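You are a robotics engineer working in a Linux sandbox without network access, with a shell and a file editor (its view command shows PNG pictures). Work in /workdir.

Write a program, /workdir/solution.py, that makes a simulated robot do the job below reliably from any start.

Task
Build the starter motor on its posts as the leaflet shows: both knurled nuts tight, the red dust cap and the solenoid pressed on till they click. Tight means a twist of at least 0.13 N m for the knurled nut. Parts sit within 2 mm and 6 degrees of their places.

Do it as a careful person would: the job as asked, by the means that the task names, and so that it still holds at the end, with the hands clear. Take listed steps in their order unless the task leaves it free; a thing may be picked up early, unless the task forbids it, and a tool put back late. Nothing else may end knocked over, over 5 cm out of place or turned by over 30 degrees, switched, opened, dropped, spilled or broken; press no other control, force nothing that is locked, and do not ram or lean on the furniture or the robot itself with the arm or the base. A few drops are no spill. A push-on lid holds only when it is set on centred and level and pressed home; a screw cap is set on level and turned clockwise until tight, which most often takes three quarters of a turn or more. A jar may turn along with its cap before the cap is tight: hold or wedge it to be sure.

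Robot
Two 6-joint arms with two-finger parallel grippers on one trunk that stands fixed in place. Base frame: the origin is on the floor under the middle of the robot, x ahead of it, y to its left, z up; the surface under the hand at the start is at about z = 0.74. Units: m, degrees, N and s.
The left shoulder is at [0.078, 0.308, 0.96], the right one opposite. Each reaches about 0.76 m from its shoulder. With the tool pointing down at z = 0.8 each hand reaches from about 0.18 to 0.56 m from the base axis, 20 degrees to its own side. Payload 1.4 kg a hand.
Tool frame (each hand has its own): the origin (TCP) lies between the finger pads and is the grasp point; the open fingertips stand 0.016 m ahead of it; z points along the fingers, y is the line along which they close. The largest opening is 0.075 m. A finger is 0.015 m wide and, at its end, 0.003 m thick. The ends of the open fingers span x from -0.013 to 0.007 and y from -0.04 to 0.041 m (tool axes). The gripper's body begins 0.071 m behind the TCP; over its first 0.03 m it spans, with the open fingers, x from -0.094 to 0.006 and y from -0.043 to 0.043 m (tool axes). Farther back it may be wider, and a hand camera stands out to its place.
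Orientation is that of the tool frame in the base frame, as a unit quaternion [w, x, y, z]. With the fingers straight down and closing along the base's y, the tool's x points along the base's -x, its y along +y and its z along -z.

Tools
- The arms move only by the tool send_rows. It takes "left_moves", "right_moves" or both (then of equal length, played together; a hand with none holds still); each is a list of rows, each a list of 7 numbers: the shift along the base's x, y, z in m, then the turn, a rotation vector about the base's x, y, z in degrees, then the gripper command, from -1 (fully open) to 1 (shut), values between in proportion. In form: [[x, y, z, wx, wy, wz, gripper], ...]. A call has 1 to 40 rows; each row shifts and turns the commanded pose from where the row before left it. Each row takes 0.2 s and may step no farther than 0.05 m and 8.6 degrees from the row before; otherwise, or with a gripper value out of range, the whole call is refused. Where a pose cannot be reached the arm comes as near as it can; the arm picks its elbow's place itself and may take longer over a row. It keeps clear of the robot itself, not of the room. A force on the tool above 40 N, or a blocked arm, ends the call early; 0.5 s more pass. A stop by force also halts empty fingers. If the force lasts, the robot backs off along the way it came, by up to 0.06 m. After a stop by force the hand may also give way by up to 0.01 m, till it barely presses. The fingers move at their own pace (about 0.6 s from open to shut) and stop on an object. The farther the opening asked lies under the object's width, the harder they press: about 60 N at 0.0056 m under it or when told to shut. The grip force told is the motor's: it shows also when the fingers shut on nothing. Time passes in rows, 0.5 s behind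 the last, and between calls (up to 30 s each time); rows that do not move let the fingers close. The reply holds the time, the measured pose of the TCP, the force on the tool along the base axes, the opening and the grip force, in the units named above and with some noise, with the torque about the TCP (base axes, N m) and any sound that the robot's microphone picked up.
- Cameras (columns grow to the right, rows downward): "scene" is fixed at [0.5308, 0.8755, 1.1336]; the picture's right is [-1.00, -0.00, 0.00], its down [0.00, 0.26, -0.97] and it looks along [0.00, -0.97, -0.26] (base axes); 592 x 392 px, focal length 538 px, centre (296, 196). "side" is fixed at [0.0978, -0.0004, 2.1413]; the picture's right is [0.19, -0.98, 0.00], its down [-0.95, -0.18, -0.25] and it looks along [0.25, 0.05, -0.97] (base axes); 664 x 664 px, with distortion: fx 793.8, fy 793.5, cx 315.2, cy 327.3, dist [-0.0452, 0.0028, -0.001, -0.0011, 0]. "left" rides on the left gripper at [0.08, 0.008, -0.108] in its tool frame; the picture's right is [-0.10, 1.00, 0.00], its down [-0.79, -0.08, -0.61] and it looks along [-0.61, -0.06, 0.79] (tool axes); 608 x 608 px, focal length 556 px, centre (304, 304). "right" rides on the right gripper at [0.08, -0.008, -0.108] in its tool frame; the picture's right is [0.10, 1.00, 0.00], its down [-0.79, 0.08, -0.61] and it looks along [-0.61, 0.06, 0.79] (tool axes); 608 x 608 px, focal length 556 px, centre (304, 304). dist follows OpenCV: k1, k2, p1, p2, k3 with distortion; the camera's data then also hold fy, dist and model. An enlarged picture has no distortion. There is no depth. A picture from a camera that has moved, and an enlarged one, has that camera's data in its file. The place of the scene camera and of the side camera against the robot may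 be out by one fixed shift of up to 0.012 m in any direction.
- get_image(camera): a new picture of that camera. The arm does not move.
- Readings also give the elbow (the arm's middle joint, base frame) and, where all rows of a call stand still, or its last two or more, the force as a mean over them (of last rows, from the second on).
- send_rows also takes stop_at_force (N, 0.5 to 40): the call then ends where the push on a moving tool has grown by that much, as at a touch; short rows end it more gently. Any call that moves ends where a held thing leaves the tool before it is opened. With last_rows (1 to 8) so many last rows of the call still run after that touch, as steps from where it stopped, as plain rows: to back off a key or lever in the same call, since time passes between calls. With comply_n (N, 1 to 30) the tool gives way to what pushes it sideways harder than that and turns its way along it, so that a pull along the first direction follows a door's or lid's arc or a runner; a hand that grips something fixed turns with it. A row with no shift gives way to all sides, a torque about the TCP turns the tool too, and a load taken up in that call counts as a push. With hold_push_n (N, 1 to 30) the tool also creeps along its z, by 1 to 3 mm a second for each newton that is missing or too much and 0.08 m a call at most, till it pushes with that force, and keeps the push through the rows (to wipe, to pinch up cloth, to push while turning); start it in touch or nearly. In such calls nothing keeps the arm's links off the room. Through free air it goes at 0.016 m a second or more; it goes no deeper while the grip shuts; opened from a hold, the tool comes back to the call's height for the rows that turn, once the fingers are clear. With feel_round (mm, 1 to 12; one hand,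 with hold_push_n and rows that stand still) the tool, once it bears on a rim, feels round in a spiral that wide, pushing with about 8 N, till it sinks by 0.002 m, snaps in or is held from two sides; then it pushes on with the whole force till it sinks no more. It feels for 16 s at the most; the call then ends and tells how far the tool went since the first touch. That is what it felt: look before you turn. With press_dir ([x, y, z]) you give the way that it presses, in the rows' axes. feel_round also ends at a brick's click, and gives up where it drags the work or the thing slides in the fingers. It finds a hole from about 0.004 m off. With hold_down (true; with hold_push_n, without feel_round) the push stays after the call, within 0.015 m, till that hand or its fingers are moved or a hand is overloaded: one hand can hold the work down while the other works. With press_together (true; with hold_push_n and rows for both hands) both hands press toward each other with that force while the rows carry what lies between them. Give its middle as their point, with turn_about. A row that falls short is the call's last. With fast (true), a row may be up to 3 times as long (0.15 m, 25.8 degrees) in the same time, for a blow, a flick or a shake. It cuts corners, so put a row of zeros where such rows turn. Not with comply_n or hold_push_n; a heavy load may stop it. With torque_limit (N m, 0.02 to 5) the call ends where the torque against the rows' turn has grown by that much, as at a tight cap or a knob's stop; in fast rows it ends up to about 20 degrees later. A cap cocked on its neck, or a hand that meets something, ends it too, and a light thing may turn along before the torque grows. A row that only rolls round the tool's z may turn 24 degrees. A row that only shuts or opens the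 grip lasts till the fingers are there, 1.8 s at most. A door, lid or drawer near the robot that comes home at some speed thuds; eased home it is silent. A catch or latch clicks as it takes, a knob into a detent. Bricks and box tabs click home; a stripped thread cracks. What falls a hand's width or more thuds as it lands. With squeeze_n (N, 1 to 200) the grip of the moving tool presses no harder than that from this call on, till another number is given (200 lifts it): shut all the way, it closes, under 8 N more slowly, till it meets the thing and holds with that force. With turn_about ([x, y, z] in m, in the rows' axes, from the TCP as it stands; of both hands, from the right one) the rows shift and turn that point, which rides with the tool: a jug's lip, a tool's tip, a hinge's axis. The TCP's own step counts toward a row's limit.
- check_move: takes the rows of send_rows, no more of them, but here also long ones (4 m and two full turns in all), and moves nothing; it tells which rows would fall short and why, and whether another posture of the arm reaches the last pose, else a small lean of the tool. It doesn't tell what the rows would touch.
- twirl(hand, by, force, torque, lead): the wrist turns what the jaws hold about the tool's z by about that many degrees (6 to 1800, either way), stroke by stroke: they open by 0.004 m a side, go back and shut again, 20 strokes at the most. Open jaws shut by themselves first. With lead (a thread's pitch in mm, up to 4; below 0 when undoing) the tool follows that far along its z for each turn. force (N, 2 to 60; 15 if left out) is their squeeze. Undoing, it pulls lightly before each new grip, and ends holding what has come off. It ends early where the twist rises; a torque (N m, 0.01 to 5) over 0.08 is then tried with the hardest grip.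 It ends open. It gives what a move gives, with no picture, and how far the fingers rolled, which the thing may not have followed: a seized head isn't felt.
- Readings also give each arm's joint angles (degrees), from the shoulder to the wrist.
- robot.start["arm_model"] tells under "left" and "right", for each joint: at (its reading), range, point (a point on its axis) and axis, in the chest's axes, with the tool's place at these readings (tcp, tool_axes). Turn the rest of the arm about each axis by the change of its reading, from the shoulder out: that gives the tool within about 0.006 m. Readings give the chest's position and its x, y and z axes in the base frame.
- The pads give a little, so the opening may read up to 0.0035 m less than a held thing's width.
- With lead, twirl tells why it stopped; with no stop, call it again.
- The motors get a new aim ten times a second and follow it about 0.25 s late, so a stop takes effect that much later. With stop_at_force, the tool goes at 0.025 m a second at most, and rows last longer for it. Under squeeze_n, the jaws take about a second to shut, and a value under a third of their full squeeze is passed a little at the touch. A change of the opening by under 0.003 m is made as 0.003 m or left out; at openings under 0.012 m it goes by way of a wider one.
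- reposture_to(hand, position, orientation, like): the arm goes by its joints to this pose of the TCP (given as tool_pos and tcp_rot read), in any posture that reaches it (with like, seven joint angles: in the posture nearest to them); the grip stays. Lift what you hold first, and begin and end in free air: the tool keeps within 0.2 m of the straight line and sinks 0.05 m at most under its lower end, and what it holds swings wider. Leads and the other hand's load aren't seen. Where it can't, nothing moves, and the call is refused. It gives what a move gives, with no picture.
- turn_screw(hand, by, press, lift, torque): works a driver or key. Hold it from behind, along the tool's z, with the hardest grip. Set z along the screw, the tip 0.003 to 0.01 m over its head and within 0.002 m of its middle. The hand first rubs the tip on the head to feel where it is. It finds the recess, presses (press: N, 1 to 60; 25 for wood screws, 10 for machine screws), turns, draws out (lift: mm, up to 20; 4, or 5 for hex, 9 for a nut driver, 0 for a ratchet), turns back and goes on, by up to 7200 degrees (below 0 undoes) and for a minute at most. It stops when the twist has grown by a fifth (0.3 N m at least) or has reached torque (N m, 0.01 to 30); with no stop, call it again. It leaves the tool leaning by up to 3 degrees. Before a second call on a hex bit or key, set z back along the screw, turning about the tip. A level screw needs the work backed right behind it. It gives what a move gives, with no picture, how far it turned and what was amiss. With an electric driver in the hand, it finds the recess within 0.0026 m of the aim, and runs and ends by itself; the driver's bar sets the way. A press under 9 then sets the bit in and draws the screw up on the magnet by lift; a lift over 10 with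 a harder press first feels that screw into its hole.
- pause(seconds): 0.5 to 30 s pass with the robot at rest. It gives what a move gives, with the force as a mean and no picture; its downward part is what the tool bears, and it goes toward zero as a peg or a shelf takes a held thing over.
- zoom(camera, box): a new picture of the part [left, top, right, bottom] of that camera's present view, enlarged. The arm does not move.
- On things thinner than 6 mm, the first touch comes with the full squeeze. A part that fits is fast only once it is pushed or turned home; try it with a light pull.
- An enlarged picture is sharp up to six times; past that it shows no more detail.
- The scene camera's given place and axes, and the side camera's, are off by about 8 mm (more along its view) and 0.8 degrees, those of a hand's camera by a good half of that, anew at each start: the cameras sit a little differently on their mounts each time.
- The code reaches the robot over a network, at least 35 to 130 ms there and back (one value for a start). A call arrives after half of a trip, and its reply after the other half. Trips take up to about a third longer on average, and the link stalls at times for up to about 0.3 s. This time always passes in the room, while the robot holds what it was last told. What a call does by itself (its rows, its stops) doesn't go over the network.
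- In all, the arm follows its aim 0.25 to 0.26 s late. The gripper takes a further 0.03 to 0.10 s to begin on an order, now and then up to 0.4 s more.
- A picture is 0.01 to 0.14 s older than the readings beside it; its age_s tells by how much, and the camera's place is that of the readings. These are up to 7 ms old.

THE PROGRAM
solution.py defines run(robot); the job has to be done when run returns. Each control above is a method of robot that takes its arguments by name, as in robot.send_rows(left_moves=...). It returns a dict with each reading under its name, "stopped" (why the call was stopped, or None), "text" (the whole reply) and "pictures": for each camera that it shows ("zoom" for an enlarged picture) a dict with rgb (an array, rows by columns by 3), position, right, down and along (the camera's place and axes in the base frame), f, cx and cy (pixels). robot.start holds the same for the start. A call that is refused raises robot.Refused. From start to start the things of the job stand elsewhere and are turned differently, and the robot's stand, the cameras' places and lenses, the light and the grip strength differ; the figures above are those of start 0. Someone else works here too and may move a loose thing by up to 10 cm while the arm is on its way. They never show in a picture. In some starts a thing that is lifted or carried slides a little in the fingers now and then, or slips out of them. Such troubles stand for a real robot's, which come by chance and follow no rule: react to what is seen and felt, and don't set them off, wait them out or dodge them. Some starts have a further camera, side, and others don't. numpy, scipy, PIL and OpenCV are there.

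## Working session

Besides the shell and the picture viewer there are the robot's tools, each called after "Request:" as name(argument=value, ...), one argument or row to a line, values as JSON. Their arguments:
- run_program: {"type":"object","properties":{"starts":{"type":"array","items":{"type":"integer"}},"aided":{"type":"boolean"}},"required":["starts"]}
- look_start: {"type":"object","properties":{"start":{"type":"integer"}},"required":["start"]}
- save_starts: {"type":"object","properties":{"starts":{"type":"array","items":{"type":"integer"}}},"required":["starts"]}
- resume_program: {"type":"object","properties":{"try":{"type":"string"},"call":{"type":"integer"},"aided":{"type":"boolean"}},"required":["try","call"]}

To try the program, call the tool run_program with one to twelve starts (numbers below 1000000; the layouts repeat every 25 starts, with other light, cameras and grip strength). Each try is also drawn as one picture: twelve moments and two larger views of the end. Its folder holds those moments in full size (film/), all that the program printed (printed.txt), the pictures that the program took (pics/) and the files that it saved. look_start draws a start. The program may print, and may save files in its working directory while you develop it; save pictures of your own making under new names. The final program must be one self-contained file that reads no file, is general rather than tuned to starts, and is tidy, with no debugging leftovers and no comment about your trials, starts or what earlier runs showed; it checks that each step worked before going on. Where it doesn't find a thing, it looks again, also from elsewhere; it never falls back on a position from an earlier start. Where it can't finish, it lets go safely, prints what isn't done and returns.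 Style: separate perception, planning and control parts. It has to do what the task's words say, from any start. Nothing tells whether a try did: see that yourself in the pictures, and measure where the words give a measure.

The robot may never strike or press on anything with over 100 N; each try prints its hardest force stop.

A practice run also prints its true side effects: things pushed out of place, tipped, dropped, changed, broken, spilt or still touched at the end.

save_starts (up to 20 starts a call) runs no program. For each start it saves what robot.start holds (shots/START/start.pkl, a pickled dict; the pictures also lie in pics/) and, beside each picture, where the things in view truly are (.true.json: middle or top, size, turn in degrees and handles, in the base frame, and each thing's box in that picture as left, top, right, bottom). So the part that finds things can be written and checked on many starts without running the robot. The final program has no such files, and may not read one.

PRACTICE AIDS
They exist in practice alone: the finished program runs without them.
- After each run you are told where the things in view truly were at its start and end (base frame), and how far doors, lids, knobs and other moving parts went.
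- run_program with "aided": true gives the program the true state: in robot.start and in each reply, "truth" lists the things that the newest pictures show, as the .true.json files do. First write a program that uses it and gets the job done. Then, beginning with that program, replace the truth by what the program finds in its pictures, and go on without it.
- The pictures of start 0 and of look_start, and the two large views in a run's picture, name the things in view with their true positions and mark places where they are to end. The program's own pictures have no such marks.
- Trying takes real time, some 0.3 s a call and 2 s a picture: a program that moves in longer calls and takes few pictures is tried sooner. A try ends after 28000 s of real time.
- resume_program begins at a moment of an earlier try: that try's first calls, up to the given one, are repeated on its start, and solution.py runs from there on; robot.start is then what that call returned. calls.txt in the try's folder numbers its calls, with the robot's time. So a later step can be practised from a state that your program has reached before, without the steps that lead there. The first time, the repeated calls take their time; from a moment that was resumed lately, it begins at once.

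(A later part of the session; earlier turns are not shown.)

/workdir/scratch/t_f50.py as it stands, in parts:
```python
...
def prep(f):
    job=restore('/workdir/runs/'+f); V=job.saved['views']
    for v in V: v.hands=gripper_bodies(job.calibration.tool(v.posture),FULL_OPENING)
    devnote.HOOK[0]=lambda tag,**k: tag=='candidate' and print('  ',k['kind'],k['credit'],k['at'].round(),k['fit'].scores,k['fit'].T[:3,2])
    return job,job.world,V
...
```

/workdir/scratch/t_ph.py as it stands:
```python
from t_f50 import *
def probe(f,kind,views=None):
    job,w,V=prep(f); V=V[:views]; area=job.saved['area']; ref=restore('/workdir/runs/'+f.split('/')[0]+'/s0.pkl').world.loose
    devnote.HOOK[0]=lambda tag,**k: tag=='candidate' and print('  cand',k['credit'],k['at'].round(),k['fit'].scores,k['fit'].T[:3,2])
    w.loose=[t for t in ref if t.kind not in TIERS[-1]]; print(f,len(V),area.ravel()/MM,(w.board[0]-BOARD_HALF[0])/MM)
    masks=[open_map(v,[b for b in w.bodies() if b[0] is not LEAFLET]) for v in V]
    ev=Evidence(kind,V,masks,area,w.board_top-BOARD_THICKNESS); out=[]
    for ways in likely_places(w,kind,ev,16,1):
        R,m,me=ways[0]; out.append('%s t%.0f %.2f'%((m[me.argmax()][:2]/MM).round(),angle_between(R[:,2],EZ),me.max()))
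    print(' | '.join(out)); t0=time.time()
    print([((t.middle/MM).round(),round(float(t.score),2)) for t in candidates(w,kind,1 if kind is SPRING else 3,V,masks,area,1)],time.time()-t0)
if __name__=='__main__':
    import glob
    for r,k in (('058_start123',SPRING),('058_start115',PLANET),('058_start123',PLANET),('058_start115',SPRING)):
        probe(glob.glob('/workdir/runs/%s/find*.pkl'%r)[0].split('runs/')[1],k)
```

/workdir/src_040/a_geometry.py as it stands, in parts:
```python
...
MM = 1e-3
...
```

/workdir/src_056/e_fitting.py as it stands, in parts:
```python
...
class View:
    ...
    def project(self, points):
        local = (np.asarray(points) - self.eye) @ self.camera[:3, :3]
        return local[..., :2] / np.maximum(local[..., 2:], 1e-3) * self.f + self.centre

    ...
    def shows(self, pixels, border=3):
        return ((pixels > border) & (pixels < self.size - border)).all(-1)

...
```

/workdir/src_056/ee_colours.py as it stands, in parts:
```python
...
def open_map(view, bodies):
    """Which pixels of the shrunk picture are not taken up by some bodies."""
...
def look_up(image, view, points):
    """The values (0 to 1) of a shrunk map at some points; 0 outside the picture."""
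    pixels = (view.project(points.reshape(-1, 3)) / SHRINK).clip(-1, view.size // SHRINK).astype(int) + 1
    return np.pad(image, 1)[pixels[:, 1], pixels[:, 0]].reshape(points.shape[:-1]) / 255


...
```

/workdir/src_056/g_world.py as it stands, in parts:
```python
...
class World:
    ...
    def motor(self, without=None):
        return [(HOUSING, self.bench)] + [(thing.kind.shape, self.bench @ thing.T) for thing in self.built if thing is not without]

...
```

```bash
cd /workdir; cat src/j_arms.py; cat tools/sub.py
```

```text
from f_calibration import *
from i_routes import *

FRICTION = np.array([0.16, 0.48, 0.36, 0.25, 0.28, 0.22])
STIFFNESS = np.radians([75, 70, 75, 10.5, 10.5, 10.5])
STEP_SCATTER = np.array([0.16, 0.10, 0.11, 0.10, 0.09, 0.08])
BLOCKING_STRAIN = np.array([1.3, 1.8, 2.0, 4.0, 3.5, 3.0])
JOINT_SETS = np.array(list(itertools.product((False, True), repeat=6))[1:])
SHOULDER_JOINT = np.eye(6)[1]


class Stuck(Exception):
    """Something that was tried did not work out."""


class NoWay(Stuck):
    """An arm has no clear way to where it should go."""


class BadGrip(Stuck):
    """A part can't be put in its place as the hand holds it."""


class Lost(Stuck):
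    """A part has left the hand or the place where it was."""

    def __init__(self, kind, where, how):
        super().__init__(f"the {kind.name} {how}")
        self.kind, self.where = kind, where


def grip_value(opening):
    return float(np.clip(1 - 2 * opening / FULL_OPENING, -1, 1))


class Arm:
    """One arm: what it was told, what it reads, and what it holds.

    Each joint trails its aim by a bias and by its friction, on the side given by way. The orders sent lie beyond
    the aims by what the joints give under a force: the load's weight, less any push. lash tells on which side of its
    play the first joint lies. fix takes the calibrated tool pose to the true one as last seen near here. exit lists
    the points through which the tool gets back into free air."""

    def __init__(self, hand, reply):
        self.hand, self.grip, self.load = hand, -1.0, None
        self.q = joint_reading(reply, hand)
        self.aim, self.told, self.way = self.q.copy(), self.q.copy(), np.zeros(6)
        self.bias, self.friction = np.zeros(6), FRICTION.copy()
        self.lash, self.fix, self.push, self.astray, self.exit = 0.0, np.eye(4), 0.0, False, []
        self.free_twists = []
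        self.read(reply)

    def read(self, reply, passing=()):
        q = joint_reading(reply, self.hand)
        first = [self.q[0], *(p[0] for p in passing if abs(p[0] - q[0]) > 0.8), q[0]]
        for change in np.diff(first):
            self.lash = float(np.clip(self.lash + change * (abs(change) > 0.04) / USUAL_PLAY, -1, 1))
        self.q, self.width = q, reply[self.hand + "_width"]

    def hold(self, load):
        self.load, self.push, self.bias = load, 0.0, self.bias * (self.weight < 0.3)

    @property
    def weight(self):
        return self.load.kind.grams * 9.81e-3 if self.load else 0.0

    @property
    def posture(self):
        return Posture(self.hand, self.q, self.lash)

    @property
    def strain(self):
        """By how many degrees each joint is held back from its aim, beyond what is usual."""
        return self.aim - self.q - self.bias - self.way * self.friction

    def is_held_back(self, by):
        """Whether the joints are strained beyond the usual, so that the tool lags by a distance."""
        lag = jacobian(self.hand, self.q, arm_chain(self.hand, self.q)[0][:3, 3])[:3] @ self.strain
        return bool((np.abs(self.strain) > BLOCKING_STRAIN).any() and np.linalg.norm(lag) > by)

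    def learn_trail(self, before):
        """Learns from how the joints have come to rest after a move through free air."""
        surprise = np.clip(self.strain, -0.8, 0.8) * (np.abs(self.q - before) > 0.15)
        self.bias = np.clip(self.bias + 0.3 * surprise, -1.5, 1.5)
        self.friction = np.clip(self.friction + 0.17 * surprise * self.way, 0.5 * FRICTION, 2.2 * FRICTION)

    def give(self, q, force):
        """By how many degrees the joints give way to a force on the middle of what the hand holds."""
        point = apply(arm_chain(self.hand, q)[0], self.load.middle if self.load else EZ * 0.012)
        return np.degrees(force @ jacobian(self.hand, q, point)[:3]) / STIFFNESS

    def order_for(self, aim):
        return aim + self.give(aim, EZ * (self.weight - self.push))

    def slack_aim(self):
        """An aim that urges the joints on less, so that a jolt leaves the arm where it is."""
        way, self.way = self.way, np.zeros(6)
        return self.aim - way * 0.7 * FRICTION

    def aims_along(self, joints):
        """Aims that take the joints through some angles. Joints that needn't move keep their aims."""
        aim, anchor, aims = self.aim.copy(), self.q.copy(), []
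        for q in joints:
            moved = np.abs(q - anchor) > 0.1
            self.way[moved], anchor[moved] = np.sign(q - anchor)[moved], q[moved]
            aim[moved] = (q + self.bias + self.way * self.friction)[moved]
            aims.append(aim.copy())
        return aims

    def aim_after(self, step):
        """The aim for a small step of some joints. A joint that goes on the same way is always urged further."""
        way = np.sign(step)
        change = self.q + step + self.bias + way * self.friction - self.aim
        change = way * np.maximum(way * change, np.maximum(0.6 * np.abs(step), 0.12))
        self.way = np.where(step != 0, way, self.way)
        return self.aim + change


class Rig:
    """Moves the arms, in true coordinates."""

    def __init__(self, robot, calibration):
        self.robot, self.calibration, self.reply = robot, calibration, robot.start
        self.arms, self.heard = {hand: Arm(hand, robot.start) for hand in HANDS}, ""

    def tool(self, hand):
        arm = self.arms[hand]
        return arm.fix @ self.calibration.tool(arm.posture)

    def joints(self, hand):
        return self.arms[hand].q + self.calibration.offsets(hand, self.arms[hand].q)

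    def readings_at(self, hand, joints, lash=0.0):
        return np.array([q - self.calibration.offsets(hand, q, lash) for q in joints])

    def bodies(self, hand):
        """A hand as shapes, with what it holds."""
        arm, tool = self.arms[hand], self.tool(hand)
        held = [(arm.load.kind.shape, tool @ arm.load.T)] if arm.load else []
        return gripper_bodies(tool, arm.width) + held

    def take_reply(self, reply, aims=None):
        self.reply = reply
        for hand, arm in self.arms.items():
            arm.read(reply, (aims or {}).get(hand, ()))

    def rebase(self, hand):
        arm = self.arms[hand]
        arm.told, arm.way, arm.push, arm.astray = arm.q.copy(), np.zeros(6), 0.0, True
        arm.aim = arm.q - arm.give(arm.q, EZ * arm.weight)

    def resync(self, hand):
        """Gives an arm in free air its order anew, whole, after a move that fell short left that order in doubt."""
        arm = self.arms[hand]
        arm.aim, arm.way = arm.q.copy(), np.zeros(6)
        order = arm.order_for(arm.aim)
        tool = arm_chain(hand, order, AS_READ)[0]
        try:
            self.take_reply(self.robot.reposture_to(hand=hand, position=tool[:3, 3].tolist(), like=np.insert(order, 2, 0).tolist(),
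                                                    orientation=np.roll(Rotation.from_matrix(tool[:3, :3]).as_quat(), 1).tolist()))
            arm.told, arm.bias, arm.astray = order, np.zeros(6), False
        except self.robot.Refused:
            arm.aim = arm.told - arm.give(arm.q, EZ * arm.weight)

    def play(self, aims, pace=1.0, rest=0, free=False, grip=None, **options):
        """Takes the arms through their lists of aims together.

        rest is the number of still rows after the move, and grip their grip; free says that nothing is touched."""
        before = {hand: self.arms[hand].q for hand in aims}
        rows = {}
        for hand, corners in aims.items():
            arm = self.arms[hand]
            tools, orders = [arm_chain(hand, arm.told)[0]], [arm.order_for(aim) for aim in corners]
            for a, b in zip([arm.told, *orders], orders):
                tools += joint_steps(hand, a, b, 0.048 * pace, 8.4 * pace)[1]
            tools = inv(ARM_STANDS[hand]) @ np.array(tools)
            rows[hand] = [[*(b[:3, 3] - a[:3, 3]).tolist(), *np.degrees(rotvec(b[:3, :3] @ a[:3, :3].T)).tolist(), arm.grip]
                          for a, b in zip(tools, tools[1:])]
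            arm.aim, arm.told = corners[-1], orders[-1]
        count = max(map(len, rows.values())) + rest
        for hand in rows:
            self.arms[hand].grip = self.arms[hand].grip if grip is None else grip
            rows[hand] += [[0.0] * 6 + [self.arms[hand].grip]] * (count - len(rows[hand]))
        for first in range(0, count, 40):
            try:
                reply = self.robot.send_rows(**{hand + "_moves": rows[hand][first:first + 40] for hand in rows}, **options)
            except self.robot.Refused as refusal:
                reply = {**self.reply, "stopped": str(refusal), "heard": ""}
            trouble = reply["stopped"] or any(words in reply["text"] for words in ("out of reach", "leant on"))
            self.heard += reply.get("heard") or ""
            self.take_reply(reply, aims if trouble or first + 40 >= count else None)
            for hand, arm in self.arms.items():
                lost = arm.load if arm.load and arm.width < max(0.35 * arm.load.width, arm.load.width - 9 * MM) else None
                if lost or (hand in aims and arm.load and "left the tool" in str(trouble)):
                    lost, arm.load = arm.load, None
                    self.rebase(hand)
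                    raise Lost(lost.kind, apply(self.tool(hand), lost.middle), "has left the hand")
            if trouble:
                for hand in aims:
                    self.rebase(hand)
                note("stopped", text=[line for line in reply["text"].split("\n") if "stopped" in line or "out of reach" in line or "leant" in line])
                raise Stuck("a move was cut short")
        for hand in aims if free else ():
            arm = self.arms[hand]
            if arm.is_held_back(17 * MM):
                note("blocked", strain=arm.strain)
                arm.way = np.zeros(6)
                self.play({hand: [arm.q.copy()]})
                raise Stuck("the hand has met something")
            if not arm.is_held_back(8 * MM):
                arm.learn_trail(before[hand])

    def travel(self, paths, pace=1.0):
        """Follows paths of true joint angles through free air."""
        for hand in paths:
            self.arms[hand].fix, self.arms[hand].exit = np.eye(4), []
            if self.arms[hand].astray:
                self.resync(hand)
        self.play({hand: self.arms[hand].aims_along(self.readings_at(hand, path)) for hand, path in paths.items()}, pace, rest=2, free=True)

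    def motor_angles(self, hand, tools):
        """The readings at which the tool is at some true poses."""
        arm = self.arms[hand]
        joints = solve_joints(hand, inv(arm.fix) @ np.array(tools))[0]
        lash = np.clip(arm.lash + (joints[-1, 0] - self.joints(hand)[0]) / USUAL_PLAY, -1, 1)
        return np.clip(self.readings_at(hand, joints, lash), JOINT_LOW - 1, JOINT_HIGH + 1)

    def follow(self, hand, tools, **options):
        self.play({hand: self.arms[hand].aims_along(self.motor_angles(hand, tools))}, **options)

    def go_straight(self, hand, goal, stride=0.02, **options):
        """Moves the tool along a line, by a stride a row."""
        start = self.tool(hand)
        distance, angle = gap(start, goal)
        shares = np.linspace(0, 1, int(max(distance / stride, angle / 6)) + 2)[1:]
        self.follow(hand, [blend(start, goal, s) for s in shares], **options)

    def step_joints(self, hand, step, **options):
        self.play({hand: [self.arms[hand].aim_after(step)]}, **options)

    def miss(self, hand, goal, point, tolerances):
        """How far a point of the tool is from where a goal pose has it, and the tool's turn, in tolerances."""
        tool = self.tool(hand)
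        return motion_between(tool, goal, apply(tool, point)) / in_metres(tolerances)

    def is_within(self, hand, goal, point, tolerances):
        x, y, z, *turns = self.miss(hand, goal, point, tolerances)
        return max(math.hypot(x, y), abs(z), np.linalg.norm(turns)) < 1

    def settle(self, hand, goal, point, tolerances, tries=5):
        """Brings the tool to a pose within tolerances (mm and degrees, base axes), moving as few joints as it can."""
        for _ in range(tries):
            if self.is_within(hand, goal, point, tolerances):
                return True
            arm = self.arms[hand]
            rates = jacobian(hand, self.joints(hand), apply(self.calibration.tool(arm.posture), point))
            step = surest_step(rates / in_metres(tolerances)[:, None], self.miss(hand, goal, point, tolerances), arm.way)
            self.step_joints(hand, step, rest=1 + int(np.abs(step).max() > 0.6), free=True)
        return self.is_within(hand, goal, point, tolerances)

    def set_opening(self, hand, opening):
        self.arms[hand].grip = grip_value(opening)
        self.play({hand: [self.arms[hand].aim]})

    def let_go(self, hand, opening):
        arm = self.arms[hand]
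        arm.hold(None)
        arm.grip = grip_value(opening)
        self.play({hand: [arm.slack_aim()]}, rest=1)

    def shut(self, hand, squeeze):
        self.play({hand: [self.arms[hand].slack_aim()]}, rest=1, grip=1.0, squeeze_n=squeeze)


def in_metres(tolerances):
    return np.r_[np.array(tolerances[:3]) * MM, np.radians(tolerances[3:])]


def surest_step(rates, miss, way):
    """The step of the joints that is likeliest to end near the goal, given how each joint that moves will scatter."""
    options = []
    for joints in JOINT_SETS:
        used, step = rates[:, joints], np.zeros(6)
        step[joints] = np.linalg.solve(used.T @ used + 0.3 * np.eye(joints.sum()), used.T @ miss)
        scatter = rates * joints * (STEP_SCATTER + 0.04 * (step * way <= 0) + 0.04 * np.abs(step))
        spread, left = scatter @ scatter.T + 0.25 * np.eye(6), miss - rates @ step
        if np.abs(step[joints]).min() > 0.06 or joints.all():
            options.append((left @ np.linalg.solve(spread, left) + np.linalg.slogdet(spread)[1], step))
    return min(options, key=lambda option: option[0])[1]
def sub(f,a,b):
    f='/workdir/'+f if '/' in f else '/workdir/src/'+[x for x in __import__('os').listdir('/workdir/src') if x.startswith(f+'_')][0]
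    s=open(f).read(); assert s.count(a)==1,(f,s.count(a),a); open(f,'w').write(s.replace(a,b))
def between(f,a,z,b):
    f='/workdir/'+f if '/' in f else '/workdir/src/'+[x for x in __import__('os').listdir('/workdir/src') if x.startswith(f+'_')][0]
    s=open(f).read(); assert s.count(a)==1,(f,s.count(a),a); i=s.index(a); j=s.index(z,i+1) if z else len(s); open(f,'w').write(s[:i]+b+s[j:])
```

```bash
cd /workdir; sed -n '/^def is_seated/,/^class/p' src/k_sight.py; sed -n '/^def label_turn/,/^def is_seated/p' src/k_sight.py; sed -n '/def measure_seated/,/def measure_nut/p' src/k_sight.py | head -60; grep -n "doubt" src/g_world.py; sed -n '/def doubt/,/def on_board/p' src/g_world.py | head -40
```

```text
def is_seated(kind, T, seat):
    x, y, z, *_ = motion_between(seat, T, seat[:3, 3]) / MM
    if kind in (FRAME, BRUSH_PLATE) and abs(wrap(yaw_of(T[:3, 0]) - yaw_of(seat[:3, 0]), kind.period)) > 5.5:
        return False
    return math.hypot(x, y) < (6 if kind is PLANET else 2.3) and z < 1.7 and angle_between(T[:3, 2], EZ) < 4.5


def fit_part(kind, start, views, prior, occluders, slack, pivot=None, expected=None, most=600):
    """Fits a part that is seen from near by. However they are turned, a planet is fitted tooth for tooth, and the
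    field frame by its label."""
    pivot, expected = kind.shape.middle if pivot is None else pivot, start if expected is None else expected

    def refit(shape, T, motion):
        return fit_pose(shape, T @ motion, views, prior, occluders, 1.0, apply(inv(motion), pivot), expected @ motion, most)

    fit = fit_pose(kind.shape, start, views, prior, occluders, slack, pivot, expected, most)
    if kind is PLANET:
        motions = spins(np.arange(3) * TOOTH_PITCH / 3)
        return max((refit(TOOTHED_PLANET, T, motion) for T in (fit.T, start) for motion in motions), key=lambda fit: fit.score)
    if kind is FRAME and fit.score > 0.4:
        by, flip, _ = label_turn(fit, views, occluders)
        if by or flip:
            turned = refit(kind.shape, fit.T, pose(turn(EZ, by)) @ (end_for_end(kind) if flip else np.eye(4)))
            return turned if (turned.scores > fit.scores - 0.07).all() else fit
    return fit


class Sight:
    def measure_seated(self, kind, seat, views):
        """Measures a part that should be on its seat but may have stuck above it, have tipped or have turned."""
        occluders = self.loads() + self.world.motor()
        middle = apply(seat, kind.shape.middle)

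        def fit(start):
            return fit_part(kind, start, views, stiffness((1, 1, 2), (2.5, 2.5, 8)), occluders, 1.5)

        def merit(found):
            return found.score * min(found.count / 60, 1) - 8 * gap(found.T, seat)[0] - 0.003 * angle_between(found.T[:3, 2], EZ)

        starts = [shifted(seat, EZ * up * MM) for up in (0, 3, 6, 10)]
        starts += [seat @ pose(turn(EZ, a)) for a in range(-45, 61, 15) if a and kind in (CARRIER, BRUSH_PLATE)]
        best = max(map(fit, starts), key=merit)
        if best.score < 0.62 or gap(best.T, seat)[0] > 1.5 * MM:
            shifts = np.array(list(itertools.product(range(-6, 7, 2), range(-6, 7, 2), range(0, 15, 2)))) * MM
            turns = [np.eye(3)] + [turn(heading(a), tilt) for tilt in (7, 14) for a in range(0, 360, 45)]
            poses = poses_near(shifted(seat, EZ * 4 * MM), middle + EZ * 4 * MM, shifts - EZ * 4 * MM, turns)
            best = max(best, *map(fit, likeliest_poses(kind.shape, poses, views, occluders, 1.2)), key=merit)
        return best

    def measure_nut(self, nut, views):
31:        self.loose, self.built, self.leaflet, self.unseen, self.failed_tools, self.doubted = [], [], None, [], [], []
56:    def doubt(self, thing):
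59:        self.doubted.append(thing)
61:    def is_doubted(self, thing):
62:        return any(some.kind is thing.kind and np.linalg.norm(some.middle - thing.middle) < 20 * MM for some in self.doubted)
    def doubt(self, thing):
        """Forgets a loose part. It takes a clear sight to find it in the same place again."""
        self.loose.remove(thing)
        self.doubted.append(thing)

    def is_doubted(self, thing):
        return any(some.kind is thing.kind and np.linalg.norm(some.middle - thing.middle) < 20 * MM for some in self.doubted)

    def failures_near(self, hand, tools):
        """How often a hand has failed at a pose much like each of some poses."""
        count = np.zeros(len(tools))
        for failed in (tool for side, tool in self.failed_tools if side == hand):
            alike = np.einsum("nij,ij->n", tools[:, :3, :3], failed[:3, :3]) > 2.8
            count += alike & (np.linalg.norm(tools[:, :3, 3] - failed[:3, 3], axis=1) < 0.025)
        return count

    def slide_board(self, bench):
        """Moves the board, with all that stands on it, so that the bench comes to a new pose."""
        change = bench @ inv(self.bench)
        for thing in self.loose:
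            if self.on_board(thing.middle):
                thing.T = change @ thing.T
        self.bench = bench

    def motor(self, without=None):
        return [(HOUSING, self.bench)] + [(thing.kind.shape, self.bench @ thing.T) for thing in self.built if thing is not without]

    def built_part(self, kind):
        return next(thing for thing in self.built if thing.kind is kind)

    def count_built(self, kind):
        return sum(thing.kind is kind for thing in self.built)

    def move_built(self, thing, T):
        """Gives a part of the motor a new pose in the bench frame. The carrier takes its planets along."""
        for rider in self.built:
            if thing.kind is CARRIER and rider.kind is PLANET:
                rider.T = T @ inv(thing.T) @ rider.T
        thing.T = T
```

```bash
cd /workdir; sed -n '1,/^def is_seated/p' src/k_sight.py; grep -n "def label_turn" -A32 src/*.py | cut -d- -f3- | head -60; cat runs/057_start121/printed.txt | head -30
```

```text
from j_arms import *


def other(hand):
    return HANDS[1 - HANDS.index(hand)]


def is_seated(kind, T, seat):
src/ee_colours.py:103:def label_turn(fit, views, occluders):
    """The turn that brings the label of a fitted field frame to where some views show it, whether the frame has to go
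    end for end as well, and whether the views leave no doubt of that turn."""
    turns, heights = np.arange(-180, 180, 3), np.arange(19.5, 61) * MM
    normals = np.array([heading(LABEL.middle + a) for a in turns])
    votes = np.zeros((len(turns), len(heights)))
    for view, T in zip(views, fit.seen_at):
        points = apply(T, normals[:, None] * LABEL.r + np.outer(heights, EZ))
        facing = ((view.eye - points) * (normals @ T[:3, :3].T)[:, None]).sum(2) / np.linalg.norm(view.eye - points, axis=2)
        pixels = view.project(points)
        shown = (facing > 0.15) & view.shows(pixels)
        shown[shown] = ~hidden(view.eye, points[shown], [*occluders, *view.hands])
        columns, rows = pixels.clip(0, view.size - 1).astype(int).transpose(2, 0, 1)
        light = np.log(view.rgb[rows, columns].mean(2) + 12)
        plain = shown & (np.abs(heights - FRAME.height / 2) > 14 * MM)
        light -= (light * plain).sum(1, keepdims=True) / np.maximum(plain.sum(1, keepdims=True), 1)
        votes += np.clip(4 * light - 1, -1, 1) * shown * facing * (plain.sum(1, keepdims=True) > 2)
    band = (heights > LABEL.z0) & (heights < LABEL.z1)
    windows = np.abs(wrap(turns[:, None] - turns)) < LABEL.half
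    ways = [windows @ votes[:, rows].mean(1) - 0.01 * np.abs(turns) for rows in (band, band[::-1])]
    likelier = int(fit.T[2, 2] < -0.7)
    flip = 1 - likelier if ways[1 - likelier].max() > 1.1 * max(ways[likelier].max(), 0) + 0.3 else likelier
    merits = ways[flip]
    best = turns[merits.argmax()]
    return best, flip, merits.max() > max(merits[np.abs(wrap(turns - best)) > 10].max() + 0.5, 0.5)
Trying again, since the planet gear is not where it was.
Trying again, since the planet gear lies too deep in the hand.
Trying again, since the field frame has left the hand.
Trying again, since the return spring does not go down.
The starter motor is built.
```

```bash
cd /workdir/scratch; time python3 t_ph.py
```

```text
058_start123/find066.pkl 25 [ 155.   -447.52  645.44  532.48] 195.4440414474939
[453.  22.] t0 0.44 | [ 270. -290.] t0 0.45 | [413. 157.] t0 0.43 | [158. 415.] t90 0.39 | [318.  27.] t0 0.32 | [ 168. -350.] t0 0.36 | [ 168. -363.] t0 0.35 | [ 170. -375.] t0 0.22 | [165. 295.] t0 0.28 | [313.  27.] t0 0.26 | [ 155. -338.] t0 0.26 | [ 173. -373.] t0 0.21 | [ 175. -400.] t0 0.25 | [175. -63.] t0 0.25 | [193. -90.] t0 0.19 | [353.  52.] t0 0.22
  cand 0.64 [157. 415. 746.] [0.63 0.66] [-0.01  0.99 -0.15]
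  cand 0.41 [416. 161. 758.] [0.45 0.4  0.48] [0.85 0.52 0.13]
  cand 0.41 [457.  23. 758.] [0.36 0.49 0.46] [-0.97  0.18 -0.15]
[(array([157., 415., 747.]), 0.64), (array([416., 161., 759.]), 0.41), (array([457.,  23., 759.]), 0.41)] 1.1525020599365234
058_start115/find064.pkl 25 [ 275.   -396.2   805.59  583.8 ] 355.5878024372807
[ 350. -211.] t0 0.59 | [ 338. -114.] t0 0.56 | [350.  21.] t90 0.53 | [320.  86.] t90 0.50 | [275. 561.] t90 0.40 | [353.  16.] t0 0.30 | [480.  79.] t0 0.30 | [473.  84.] t90 0.36 | [635. -81.] t0 0.26 | [463.  89.] t0 0.27 | [ 345. -204.] t0 0.25 | [760. 114.] t0 0.26 | [643. -79.] t0 0.32 | [ 333. -121.] t0 0.28 | [625. -91.] t90 0.31 | [660. -66.] t90 0.31
  cand 0.81 [ 337. -114.  743.] [0.75 0.86 0.83] [-0.05  0.06  1.  ]
  cand 0.72 [ 350. -211.  743.] [0.45 0.85 0.87] [0.04 0.1  0.99]
  cand 0.66 [351.  20. 746.] [0.71 0.57 0.69] [-0.99 -0.06  0.12]
  cand 0.45 [320.  86. 746.] [0.35 0.44 0.56] [0.53 0.85 0.03]
  cand 0.4 [353.  19. 758.] [0.67 0.2  0.61] [-0.97 -0.    0.24]
[(array([ 337., -114.,  743.]), 0.81), (array([ 350., -211.,  743.]), 0.72), (array([351.,  20., 747.]), 0.66), (array([320.,  86., 747.]), 0.45), (array([353.,  19., 758.]), 0.4)] 1.3099305629730225
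058_start123/find066.pkl 25 [ 155.   -447.52  645.44  532.48] 195.4440414474939
[455.  22.] t0 0.59 | [415. 157.] t0 0.58 | [ 273. -293.] t0 0.56 | [ 170. -373.] t90 0.40 | [448.  22.] t90 0.40 | [175. -58.] t90 0.39 | [ 268. -285.] t0 0.29 | [325.  27.] t0 0.34 | [ 165. -353.] t90 0.38 | [ 168. -363.] t90 0.37 | [408. 157.] t90 0.35 | [345.  47.] t0 0.27 | [165. 292.] t0 0.33 | [ 155. -345.] t90 0.34 | [315.  27.] t0 0.28 | [450.  30.] t0 0.27
  cand 0.88 [455.  23. 756.] [0.83 0.88 0.93] [ 0.11 -0.01  0.99]
  cand 0.79 [ 270. -291.  745.] [0.9  0.83 0.48] [ 0.14 -0.01  0.99]
  cand 0.8 [414. 159. 756.] [0.9  0.85 0.68] [0.09 0.02 1.  ]
  cand 0.41 [176. -60. 748.] [0.59] [ 0.45  0.89 -0.03]
  cand 0.54 [451.  22. 761.] [0.37 0.66 0.57] [ 0.91  0.41 -0.03]
[(array([455.,  23., 756.]), 0.88), (array([ 270., -291.,  745.]), 0.79), (array([414., 159., 756.]), 0.8), (array([176., -60., 748.]), 0.41), (array([451.,  22., 760.]), 0.54)] 1.3831062316894531
058_start115/find064.pkl 25 [ 275.   -396.2   805.59  583.8 ] 355.5878024372807
[ 338. -116.] t0 0.43 | [ 350. -211.] t0 0.45 | [320.  86.] t0 0.46 | [350.  21.] t0 0.36 | [275. 564.] t90 0.35 | [478.  79.] t0 0.31 | [355.  21.] t0 0.23 | [645. -84.] t90 0.29 | [635. -91.] t0 0.18 | [473.  79.] t0 0.25 | [505.  76.] t0 0.25 | [ 350. -219.] t0 0.20 | [ 295. -256.] t0 0.21 | [775. 124.] t0 0.17 | [ 295. -281.] t0 0.23 | [510.  64.] t0 0.23
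  cand 0.81 [322.  84. 749.] [0.83 0.79 0.82] [ 0.04 -0.03  1.  ]
  cand 0.41 [ 349. -209.  745.] [0.41 0.39 0.44] [-0.59  0.81 -0.  ]
  cand 0.64 [274. 565. 745.] [0.64] [0.14 0.99 0.08]
[(array([322.,  84., 749.]), 0.81), (array([ 349., -209.,  745.]), 0.41), (array([274., 565., 745.]), 0.64)] 0.9227185249328613
real	0m8.792s
user	0m8.854s
sys	0m0.128s
```

```bash
cd /workdir/scratch; cat > t_ph2.py <<'E'
from t_f50 import *
from PIL import Image
job,w,V=prep('058_start123/find066.pkl')
tiles=[]
for p in (np.array([176,-61,750.])*MM,np.array([157,415,746.])*MM,np.array([168,-355,746.])*MM):
  for k,v in enumerate(V):
    px=v.project(p)
    if v.shows(px):
        m=open_map(v,[b for b in w.motor()]); 
        im=cv2.getRectSubPix(np.ascontiguousarray(v.rgb),(100,100),(float(px[0]),float(px[1])))
        im=cv2.resize(im,(240,240),interpolation=cv2.INTER_CUBIC)
        cv2.putText(im,'%d %.1f'%(k,look_up(m,v,p[None])[0]),(2,15),0,0.5,(255,255,0),1); tiles.append(im)
        print(k,(v.eye/MM).round(),v.size)
while len(tiles)%6: tiles.append(tiles[0]*0)
Image.fromarray(np.vstack([np.hstack(tiles[i:i+6]) for i in range(0,len(tiles),6)])).save('ph123.png')
E
python3 t_ph2.py
```

```text
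8 [  61. -220. 1082.] [608 608]
12 [ 344.  245. 1081.] [608 608]
15 [ 386. -181. 1077.] [608 608]
9 [  82.  476. 1082.] [608 608]
15 [ 386. -181. 1077.] [608 608]
17 [ -14.  469. 1047.] [608 608]
6 [ 128. -110. 1045.] [608 608]
12 [ 344.  245. 1081.] [608 608]
14 [  75. -476. 1047.] [608 608]
```

View /workdir/scratch/ph123.png

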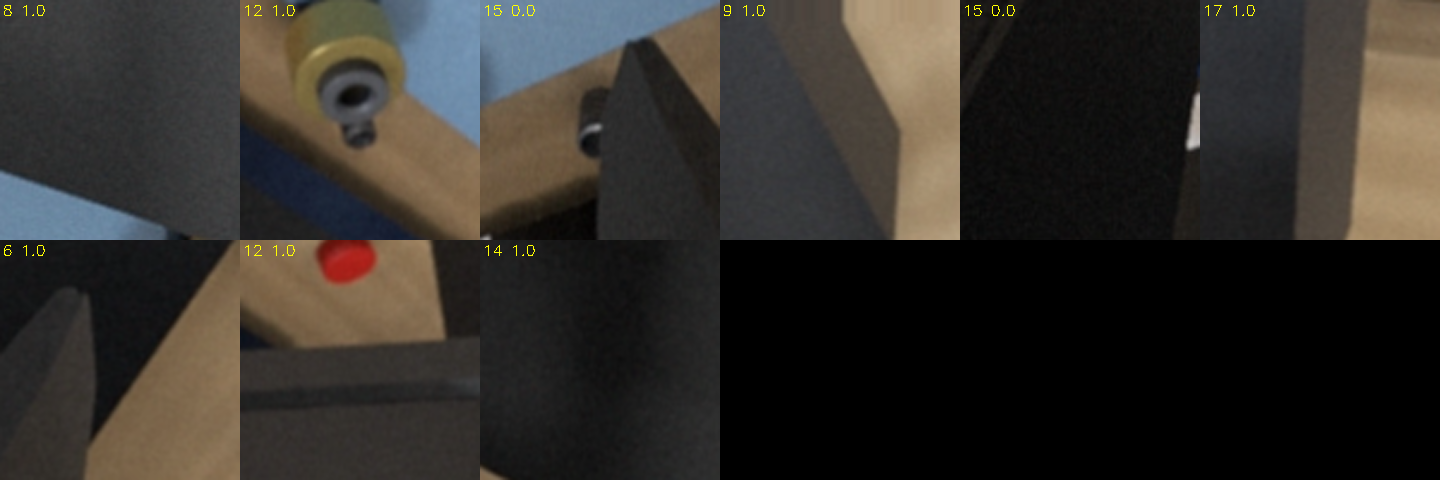

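```bash
cd /workdir; grep -n -i "trunk\|\.hands\|def open_map\|def hidden\|def arm_\|capsule\|LINK" src/*.py | cut -c1-220; sed -n '/^def open_map/,/^def /p' src/ee_colours.py src/e_fitting.py; sed -n '/^def hidden/,/^def /p' src/*.py; cat src/m_mover.py
```

```text
src/b_kinematics.py:6:SHOULDER_OUT, UPPER_ARM, FOREARM, FOREARM_BEND, WRIST_LINK = 0.02, 0.264, 0.25224, 13.76, 0.074
src/b_kinematics.py:16:def arm_chain(hand, q, stand=None):
src/b_kinematics.py:29:    link = leaning(q[1] + q[2] + q[3])
src/b_kinematics.py:30:    hinge = wrist + WRIST_LINK * link
src/b_kinematics.py:31:    hinge_axis = side * cross(link, normal)
src/b_kinematics.py:32:    R = turn(hinge_axis, q[4] - 90) @ np.column_stack([cross(normal, link), normal, link])
src/b_kinematics.py:53:    r = np.hypot(hinge[:, 0], hinge[:, 1]) - SHOULDER_OUT - WRIST_LINK * np.sin(pitch)
src/b_kinematics.py:54:    h = hinge[:, 2] - WRIST_LINK * np.cos(pitch)
src/b_kinematics.py:71:    """By how many degrees the links bend at each joint under the weight of the hand."""
src/c_solids.py:288:def hidden(eye, points, bodies):
src/e_fitting.py:12:        self.doubt, self.doubt_point, self.hands, self.balance = np.zeros((6, 6)), np.zeros(3), [], None
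src/e_fitting.py:74:    keep[keep] = ~hidden(view.eye, points[keep], [*occluders, *view.hands])
src/ee_colours.py:39:def open_map(view, bodies):
src/ee_colours.py:42:    for shape, T in [*bodies, *view.hands]:
src/ee_colours.py:85:        shown = view.shows(view.project(points)) & ~hidden(view.eye, points, [*occluders, *view.hands])
src/ee_colours.py:114:        shown[shown] = ~hidden(view.eye, points[shown], [*occluders, *view.hands])
src/g_world.py:185:# The robot keeps these balls (x, y, z, radius in the tool frame) away from its trunk and its other arm.
src/g_world.py:189:# These cover the wrist's motors, in the frame of the link that the hand hinges on, and the end of the forearm.
src/g_world.py:197:    link, forearm = (ARM_STANDS[hand][:3, :3] @ Rotation.from_euler("ZY", np.c_[-SIDE[hand] * q[:, 0], pitch], degrees=True).as_matrix()
src/g_world.py:199:    offsets = [WRIST_BALLS[:, :3] @ link.transpose(0, 2, 1),
src/g_world.py:200:               FOREARM_BALLS[:, :3] @ forearm.transpose(0, 2, 1) - WRIST_LINK * link[:, None, :, 2]]
src/g_world.py:267:def trunk_gap(hand, tools):
src/g_world.py:272:def arm_balls(hand, q):
src/g_world.py:275:    links = np.vstack([np.linspace(joints[1], joints[2], 4), np.linspace(joints[2], joints[3], 5)[1:], joints[4]])
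src/g_world.py:276:    links = np.vstack([links, joints[4] + SIDE[hand] * axes[4] * 0.045])
src/g_world.py:277:    return np.vstack([links, apply(tool, HAND_BALLS[:, :3])]), np.r_[np.full(len(links), 0.062), HAND_BALLS[:, 3]]
src/h_grasps.py:166:    room = trunk_gap(hand, tools)
src/i_routes.py:208:        room = np.min([room, trunk_gap(self.hand, tools) + 10 * MM, self.obstacles.wrist_clearance(self.hand, tools)], 0)
src/i_routes.py:214:    def arm_gap(self, q):
src/k_sight.py:66:        view.hands = self.hands(hand)
src/k_sight.py:114:        coloured.hands = view.hands
src/k_sight.py:125:        view.hands = gripper_bodies(self.calibration.tool(view.posture), FULL_OPENING) + view.hands[3:]
src/k_sight.py:143:        view.camera, view.hands = arm.fix @ view.camera, self.hands(view.posture.hand)
def open_map(view, bodies):
    """Which pixels of the shrunk picture are not taken up by some bodies."""
    mask = np.full(tuple(view.size[::-1] // SHRINK), 255, np.uint8)
    for shape, T in [*bodies, *view.hands]:
        for points in shape.hulls():
            points = apply(T, points)
            points = points[(points - view.eye) @ view.camera[:3, 2] > 0.01]
            if len(points) > 2:
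                cv2.fillConvexPoly(mask, cv2.convexHull((view.project(points) / SHRINK).clip(-9000, 9000).astype(np.int32)), 0)
    return cv2.erode(mask, np.ones((3, 3), np.uint8))


def look_up(image, view, points):
def hidden(eye, points, bodies):
    """Which points lie behind any of the bodies, each a (shape, pose)."""
    mask = np.zeros(len(points), bool)
    ray = points - eye
    length = np.linalg.norm(ray, axis=1)
    for shape, T in bodies:
        middle = apply(T, shape.middle) - eye
        along = np.clip(ray @ middle / length ** 2, 0, 1)
        near = ~mask & (np.linalg.norm(ray * along[:, None] - middle, axis=1) < shape.radius)
        if near.any():
            back = inv(T)
            mask[near] = np.isfinite(shape.cast(apply(back, eye), apply(back, points[near]))[0])
    return mask
from c_solids import *
from collections import namedtuple

TABLE_HEIGHT, BOARD_THICKNESS = 0.74, 12 * MM
BOARD_HALF, BOARD_MIDDLE = np.array([0.15, 0.275]), np.array([24.7, -14.85, -0.8]) * MM
STUD, SEAT, PIN_CIRCLE = 38.0, -58.0, 13.5
FULL_OPENING = 75 * MM
FINGER_SECTIONS = np.array([(16, 5.4, -5.45, 2.7), (5.5, 5.6, -14.9, 4.35), (-14.5, 7.4, -28.9, 6.55),
                            (-36, 7.4, -51.4, 15.6), (-51.5, 7.4, -77.4, 22), (-54.5, 7.4, -95, 23), (-71, 7.4, -96, 25)])


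def finger_shape(side):
from l_survey import *


class Mover:
    """Takes the arms through free air."""

    def __init__(self, rig, calibration, world):
        self.rig, self.calibration, self.world = rig, calibration, world

    def traveller(self, hand, opening=None, sweep=()):
        """sweep lists poses that the other hand is going to take."""
        arm, rival = self.rig.arms[hand], other(hand)
        balls = [arm_balls(rival, q) for q in [self.rig.joints(rival), *(solve_joints(rival, sweep)[0] if len(sweep) else ())]]
        return Traveller(self.world, hand, arm.width if opening is None else opening, arm.load and arm.load.body,
                         tuple(map(np.concatenate, zip(*balls))))

    def set_opening(self, hand, opening):
        """Opens or shuts an empty hand, after lifting it to where there is room for that."""
        rig = self.rig
        if abs(rig.arms[hand].width - opening) > 2 * MM:
            traveller, here = self.traveller(hand), rig.joints(hand)
            widths = sorted((rig.arms[hand].width, opening))
            for joints in [here] + [traveller.lifted(here, up) for up in (0.03, 0.06, 0.1, 0.15)]:
                if traveller.obstacles.clearance(arm_chain(hand, joints)[0][None], *widths)[0] > 7 * MM:
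                    break
            if joints is not here:
                self.go(hand, joints)
            rig.set_opening(hand, opening)

    def rise(self, hand):
        """Lifts a hand well above the table, and parks it."""
        traveller, here = self.traveller(hand), self.rig.joints(hand)
        up = self.world.board_top + 0.16 - self.rig.tool(hand)[2, 3]
        if up > 0.02:
            above = traveller.lifted(here, up)
            if traveller.room(arm_chain(hand, above)[0][None])[0] > 12 * MM:
                self.go(hand, above)
        self.park(hand)

    def park(self, hand):
        """Takes a hand out to its side, as far as the table reaches."""
        tool = pose(leaning_tool(10 * SIDE[hand], 10), (0.3, 0.42 * SIDE[hand], 1.04))
        tool = shifted(tool, EY * SIDE[hand] * min(wall_gap(self.world, tool[None])[0] - 0.035, 0))
        if gap(self.rig.tool(hand), tool)[0] > 0.03:
            self.go(hand, solve_joints(hand, tool)[0][0], make_room=False)

    def park_both(self):
        """Takes both hands up and out to their sides, whichever of them can go first."""
        with contextlib.suppress(NoWay):
            self.rise(HANDS[0])
        for hand in HANDS[::-1]:
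            self.rise(hand)

    def go(self, hand, joints, opening=None, make_room=True):
        """Takes an arm to some joint angles, parking the other if that is in the way."""
        if opening is not None:
            self.set_opening(hand, opening)
        traveller = self.traveller(hand)
        crowded = make_room and traveller.arm_gap(joints) < ARM_MARGIN + 30 * MM
        path = None if crowded else traveller.path(self.rig.joints(hand), joints)
        if path is None and make_room:
            self.park(other(hand))
            path = self.traveller(hand).path(self.rig.joints(hand), joints)
        if path is None:
            raise NoWay("there is no clear way")
        self.rig.travel({hand: path[0]}, path[1] * (0.6 if self.rig.arms[hand].load else 1))

    def go_to(self, hand, tool, opening=None):
        joints, margin = solve_joints(hand, tool)
        if margin[0] < -3:
            raise Stuck("a pose is out of reach")
        self.go(hand, np.clip(joints[0], JOINT_LOW + 3, JOINT_HIGH - 3), opening)

    def make_room(self, hand, sweep):
        """Parks the other arm if it is near any of some poses that a hand is going to take."""
        traveller = self.traveller(hand)
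        if min(map(traveller.arm_gap, solve_joints(hand, sweep)[0])) < ARM_MARGIN + 10 * MM:
            self.park(other(hand))

    def look_from(self, hand, points, distances, preference, occluders=(), sweep=()):
        """Takes a hand's camera to where it sees some points. Tells whether there is such a place."""
        choices = looking_tools(self.calibration.mount(hand), distances)
        joints = best_viewpoint(self.traveller(hand, FULL_OPENING, sweep), choices, points, occluders, preference,
                                self.rig.joints(hand))
        if joints is None:
            return False
        self.go(hand, joints, FULL_OPENING, make_room=False)
        return True

    def watch(self, hand, points, tool, sweep):
        """Brings the other hand's camera to where it sees some points from the side while a hand works at them."""
        own = unit(points.mean(0) - apply(tool, self.calibration.mount(hand)[:3, 3]))

        def preference(lines):
            length = np.linalg.norm(lines, axis=1)
            return 1.5 * (lines @ own / length) ** 2 + 1.5 * np.abs(lines[:, 2] / length + 0.55) + 4 * length

        occluders = gripper_bodies(tool, self.rig.arms[hand].width) + [(CAMERA_BODY, tool)] + self.world.motor()
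        try:
            if self.look_from(other(hand), points, (0.22, 0.26, 0.31, 0.37, 0.43, 0.5), preference, occluders, sweep):
                return [hand, other(hand)]
        except Stuck:
            self.back_out(other(hand))
        self.make_room(hand, sweep)
        return [hand]

    def back_out(self, hand):
        """Takes a hand back into free air after something has gone wrong."""
        rig, arm = self.rig, self.rig.arms[hand]
        arm.push, points, arm.exit = 0.0, arm.exit, []
        if not points and self.traveller(hand).room(rig.tool(hand)[None])[0] < 6 * MM:
            points = [rig.tool(hand)[:3, 3] + EZ * 0.04]
        for point in points:
            try:
                rig.go_straight(hand, pose(rig.tool(hand)[:3, :3], point), 0.008, rest=1)
            except Lost:
                raise
            except Stuck:
                continue
```

```bash
cd /workdir; sed -n '/^class Sight/,/def learn_fingers/p' src/k_sight.py; sed -n 1,135p src/i_routes.py
```

```text
class Sight:
    """Takes pictures with the hands' cameras and measures in them."""

    def __init__(self, robot, rig, calibration, world):
        self.robot, self.rig, self.calibration, self.world = robot, rig, calibration, world
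        self.lenses, self.balances = {hand: view_of(robot.start["pictures"][hand]) for hand in HANDS}, {}

    def would_show(self, hand, tool, width, thing):
        """The share of a loose part that a hand's camera would see from a pose."""
        lens = self.lenses[hand]
        view = View(lens.rgb, lens.f, lens.centre, tool @ self.calibration.mount(hand))
        points = apply(thing.T, thing.kind.shape.skin[::len(thing.kind.shape.skin) // 60 + 1])
        occluders = self.world.bodies(without=thing) + gripper_bodies(tool, width)
        return (view.shows(view.project(points), 25) & ~hidden(view.eye, points, occluders)).mean()

    def picture(self, hand, around=None, radius=0.0):
        """A view from a hand's camera, enlarged to a radius round a point where that gains much."""
        camera = self.calibration.camera(self.rig.arms[hand].posture)
        lens, picture = self.lenses[hand], None
        if around is not None:
            whole = View(lens.rgb, lens.f, lens.centre, camera)
            half = max(radius / whole.pixel_size(around), lens.size.min() / 8)
            if half < 0.36 * lens.size.min():
                middle = np.clip(whole.project(around), half, lens.size - half)
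                picture = self.robot.zoom(camera=hand, box=np.r_[middle - half, middle + half].tolist())["pictures"]["zoom"]
        if picture is None:
            picture = self.robot.get_image(camera=hand)["pictures"][hand]
        view = view_of(picture, self.calibration.camera(self.rig.arms[hand].posture))
        view.posture, view.balance = self.rig.arms[hand].posture, self.balances.get(hand)
        view.doubt_point = view.eye + view.camera[:3, 2] * 0.15 if around is None else around
        view.doubt = self.calibration.doubt(view.posture, view.doubt_point)
        view.hands = self.hands(hand)
        return view

    def hands(self, hand):
        """The hands as far as they can hide things from the camera of one of them."""
        return [body for side in (hand, other(hand)) for body in self.rig.bodies(side)[:3]] + [(CAMERA_BODY, self.rig.tool(other(hand)))]

    def loads(self):
        return [body for hand in HANDS for body in self.rig.bodies(hand)[3:]]

    def learn_fingers(self, hand, view):
from h_grasps import *

REGRIP_COST, FIRM_GRIP_COST = 2.5, 1.5
# A part that is lighter than this turns in closing fingers, and is held by whatever of it comes between them.
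LIGHT_GRAMS = 20
PATH_MARGIN, ARM_MARGIN = 22 * MM, 22 * MM
STROKE_STEP, NUT_OPENING, NUT_GRIP_LOW, NUT_HEADROOM = 5, 30 * MM, 164 * MM, 35 * MM
# With the elbow straighter than this, an arm does not keep to a fine path.
LEAST_ELBOW = 44


def resting_pose(kind, spot, tilt, azimuth, up=-EX):
    """A part on a spot of the ground, its axis tilted toward a heading, with one of its own sides turned up."""
    R = turn(EZ, azimuth) @ turn(EY, tilt) @ turn(EZ, 180 - yaw_of(up))
    T = pose(R, spot - R @ kind.shape.middle)
    return shifted(T, EZ * (spot[2] - apply(T, kind.shape.skin)[:, 2].min()))


def come_to_rest(world, kind, T):
    """The pose that a part takes when it is let go on the board, and tips over its lowest point."""
    skin, axis = apply(T, kind.shape.skin), T[:3, 2]
    now = angle_between(axis, EZ)
    tilt = 0 if kind.stands and now < 78 else min((kind.lying_tilt, 180), key=lambda tilt: abs(tilt - now))
    T = turned_about(T, aligning(axis, turn(EZ, yaw_of(axis)) @ turn(EY, tilt)[:, 2]), skin[skin[:, 2].argmin()])
    return shifted(T, EZ * (world.board_top - apply(T, kind.shape.skin)[:, 2].min()))


def staging_spots(world, thing, shunned):
    """Spots on the board, clear of all and of some more bodies: one near each shoulder and one between them."""
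    cells = np.stack(np.meshgrid(np.arange(-0.15, 0.15, 0.015), np.arange(-0.27, 0.28, 0.015)), -1).reshape(-1, 2)
    spots = np.c_[world.board + cells @ world.bench[:2, :2].T, np.full(len(cells), world.board_top)]
    size = thing.kind.shape.radius
    spots = spots[world.on_board(spots, -size - 8 * MM)]
    room = np.full(len(spots), 0.09)
    for shape, T in world.bodies(without=thing) + list(shunned):
        centres = apply(T, shape.patches()[0][:, 0])
        room = np.minimum(room, np.linalg.norm(spots[:, None, :2] - centres[:, :2], axis=2).min(1) - size - 6 * MM)
    spots, room = spots[room > 10 * MM], room[room > 10 * MM]
    reaches = [np.linalg.norm(spots[:, :2] - SHOULDER[:2] * [1, SIDE[hand]], axis=1) for hand in HANDS]
    wants = [np.abs(reaches[0] - 0.3), np.abs(reaches[1] - 0.3), np.maximum(*reaches)]
    return [spots[k] for k in {int(np.argmin(want - 1.5 * room)) for want in wants if len(spots)}]


def falls(kind, up):
    """The ways to let go of a part, which has a direction up, so that it falls upright: the tilt that it is let go at,
    the side of it that is up then, and its height over the board."""
    if kind in (PLANET, NUT, CAP):
        return [(30, -EX, 0)]
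    if kind in (FORK, COVER, BRUSH_PLATE, BRACKET) and up[2] < -0.45:
        return [(70, EX, 15 * MM)]
    return [(40, kind.side_toward(up), 0)] * (kind is FORK)


def staging_poses(here, lying, shunned=()):
    """Poses to set a part down in, each with the pose in which it comes to rest."""
    kind, poses = here.setting.thing.kind, []
    for spot in staging_spots(here.setting.world, here.setting.thing, shunned):
        if kind.stands:
            poses += [[resting_pose(kind, spot, 0, a)] * 2 for a in range(0, kind.period or 1, 30)]
        if kind.lying_tilt and lying:
            poses += [[resting_pose(kind, spot, kind.lying_tilt, a, kind.side_toward(here.up))] * 2 for a in range(0, 360, 45)]
        if isinstance(here, Site) and here.T[2, 2] < -0.6 and not kind.flips:
            poses += [[resting_pose(kind, spot, 180, 0)] * 2]
        for tilt, side, height in falls(kind, here.up) * lying:
            poses += [[resting_pose(kind, spot + EZ * height, tilt, a + yaw_of(side) - 180, side), resting_pose(kind, spot, 0, a % (kind.period or 1))]
                      for a in range(0, 360, 30 if kind.period else 45)]
    return poses


# A carry in one grip, from a source to a target. It leads on from the site where the part then rests.
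Leg = namedtuple("Leg", "source target end")


def best_route(legs, starts, goals):
    """The first transfer of the cheapest chain of legs from one of some sites to one of some others, and its cost."""
    costs, settled = {leg: transfer_costs(leg.source, leg.target).min() for leg in legs}, {}
    while True:
        routes, live = {start: (0.0, []) for start in starts}, [leg for leg in legs if np.isfinite(costs[leg])]
        for leg in live * 4:
            so_far, route = routes.get(leg.source, (np.inf, None))
            if so_far + REGRIP_COST + costs[leg] < routes.get(leg.end, (np.inf,))[0]:
                routes[leg.end] = so_far + REGRIP_COST + costs[leg], route + [leg]
        cost, route = min((routes[goal] for goal in goals if goal in routes), key=lambda found: found[0], default=(np.inf, None))
        if route is None or all(leg in settled for leg in route):
            return route and settled[route[0]], cost
        leg = next(leg for leg in route if leg not in settled)
        settled[leg] = best_transfer(leg.source, leg.target)
        costs[leg] = settled[leg].cost if settled[leg] else np.inf
        for other in live:
            if other not in settled and {other.source, other.target} & {leg.source, leg.target}:
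                costs[other] = transfer_costs(other.source, other.target).min()


def legs_from(source, targets):
    """Legs from a source to some pairs of a site and the site that it leads on from, with the source's own grips."""
    return [Leg(source, site if site.grips is source.grips else Site(site.setting, site.T, site.step, source.grips), end)
            for site, end in targets if site is not source]


def next_transfer(here, step, direct=True):
    """The next move of a part toward its seat, straight there or to a spot where it can be gripped better, and the
    cost of the whole route."""
    setting, held = here.setting, isinstance(here, InHand)
    world, thing = setting.world, setting.thing
    there = Site(setting, world.leaning(step, world.seat(step)), step)
    legs = legs_from(here, [(there, there)] * direct)
    transfer, cost = best_route(legs, [here], [there])
    if cost < (5 if held else 3) * REGRIP_COST:
        return transfer, cost
    stages = []
    for T, rest in staging_poses(here, bool(held or here.T[2, 2] < 0.6 or not thing.kind.stands)):
        site = Site(setting, T)
        stages.append((site, next((end for _, end in stages if np.allclose(end.T, rest)), site)))
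    legs += legs_from(here, stages)
    for end in dict.fromkeys(end for _, end in stages):
        legs += legs_from(end, [(there, there)] + stages * bool(end.T[2, 2] < 0.9))
    transfer, cost = best_route(legs, [here], [there])
    grips = not held and (transfer is None or transfer.take.cost > 2.5) and spare_grips(here)
    if grips:
        anyhow = Site(setting, thing.T, grips=Grips(thing.kind, grips), tight=here.tight)
        transfer, cost = best_route(legs + legs_from(anyhow, [(there, there)] + stages), [here, anyhow], [there])
    return transfer, cost


def way_down(here, shunned=()):
    """The cheapest way to set a part down anywhere on the board: upright, else lying, else aslant or from a little height."""
    world, thing = here.setting.world, here.setting.thing
    options = [[T for T, rest in staging_poses(here, lying, shunned) if T is rest] for lying in (False, True)]
    if thing.kind.grams < 100:
        places = list(itertools.product(staging_spots(world, thing, shunned), range(0, 360, 45)))
        options += [[resting_pose(thing.kind, spot, tilt, a, here.up) for spot, a in places] for tilt in (20, 35)]
    if isinstance(here, InHand):
        options += [[shifted(T, EZ * drop * MM) for T in options[1]] for drop in (7, 15)]
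    for poses in options:
        sites = [Site(here.setting, T, grips=here.grips) for T in poses]
```

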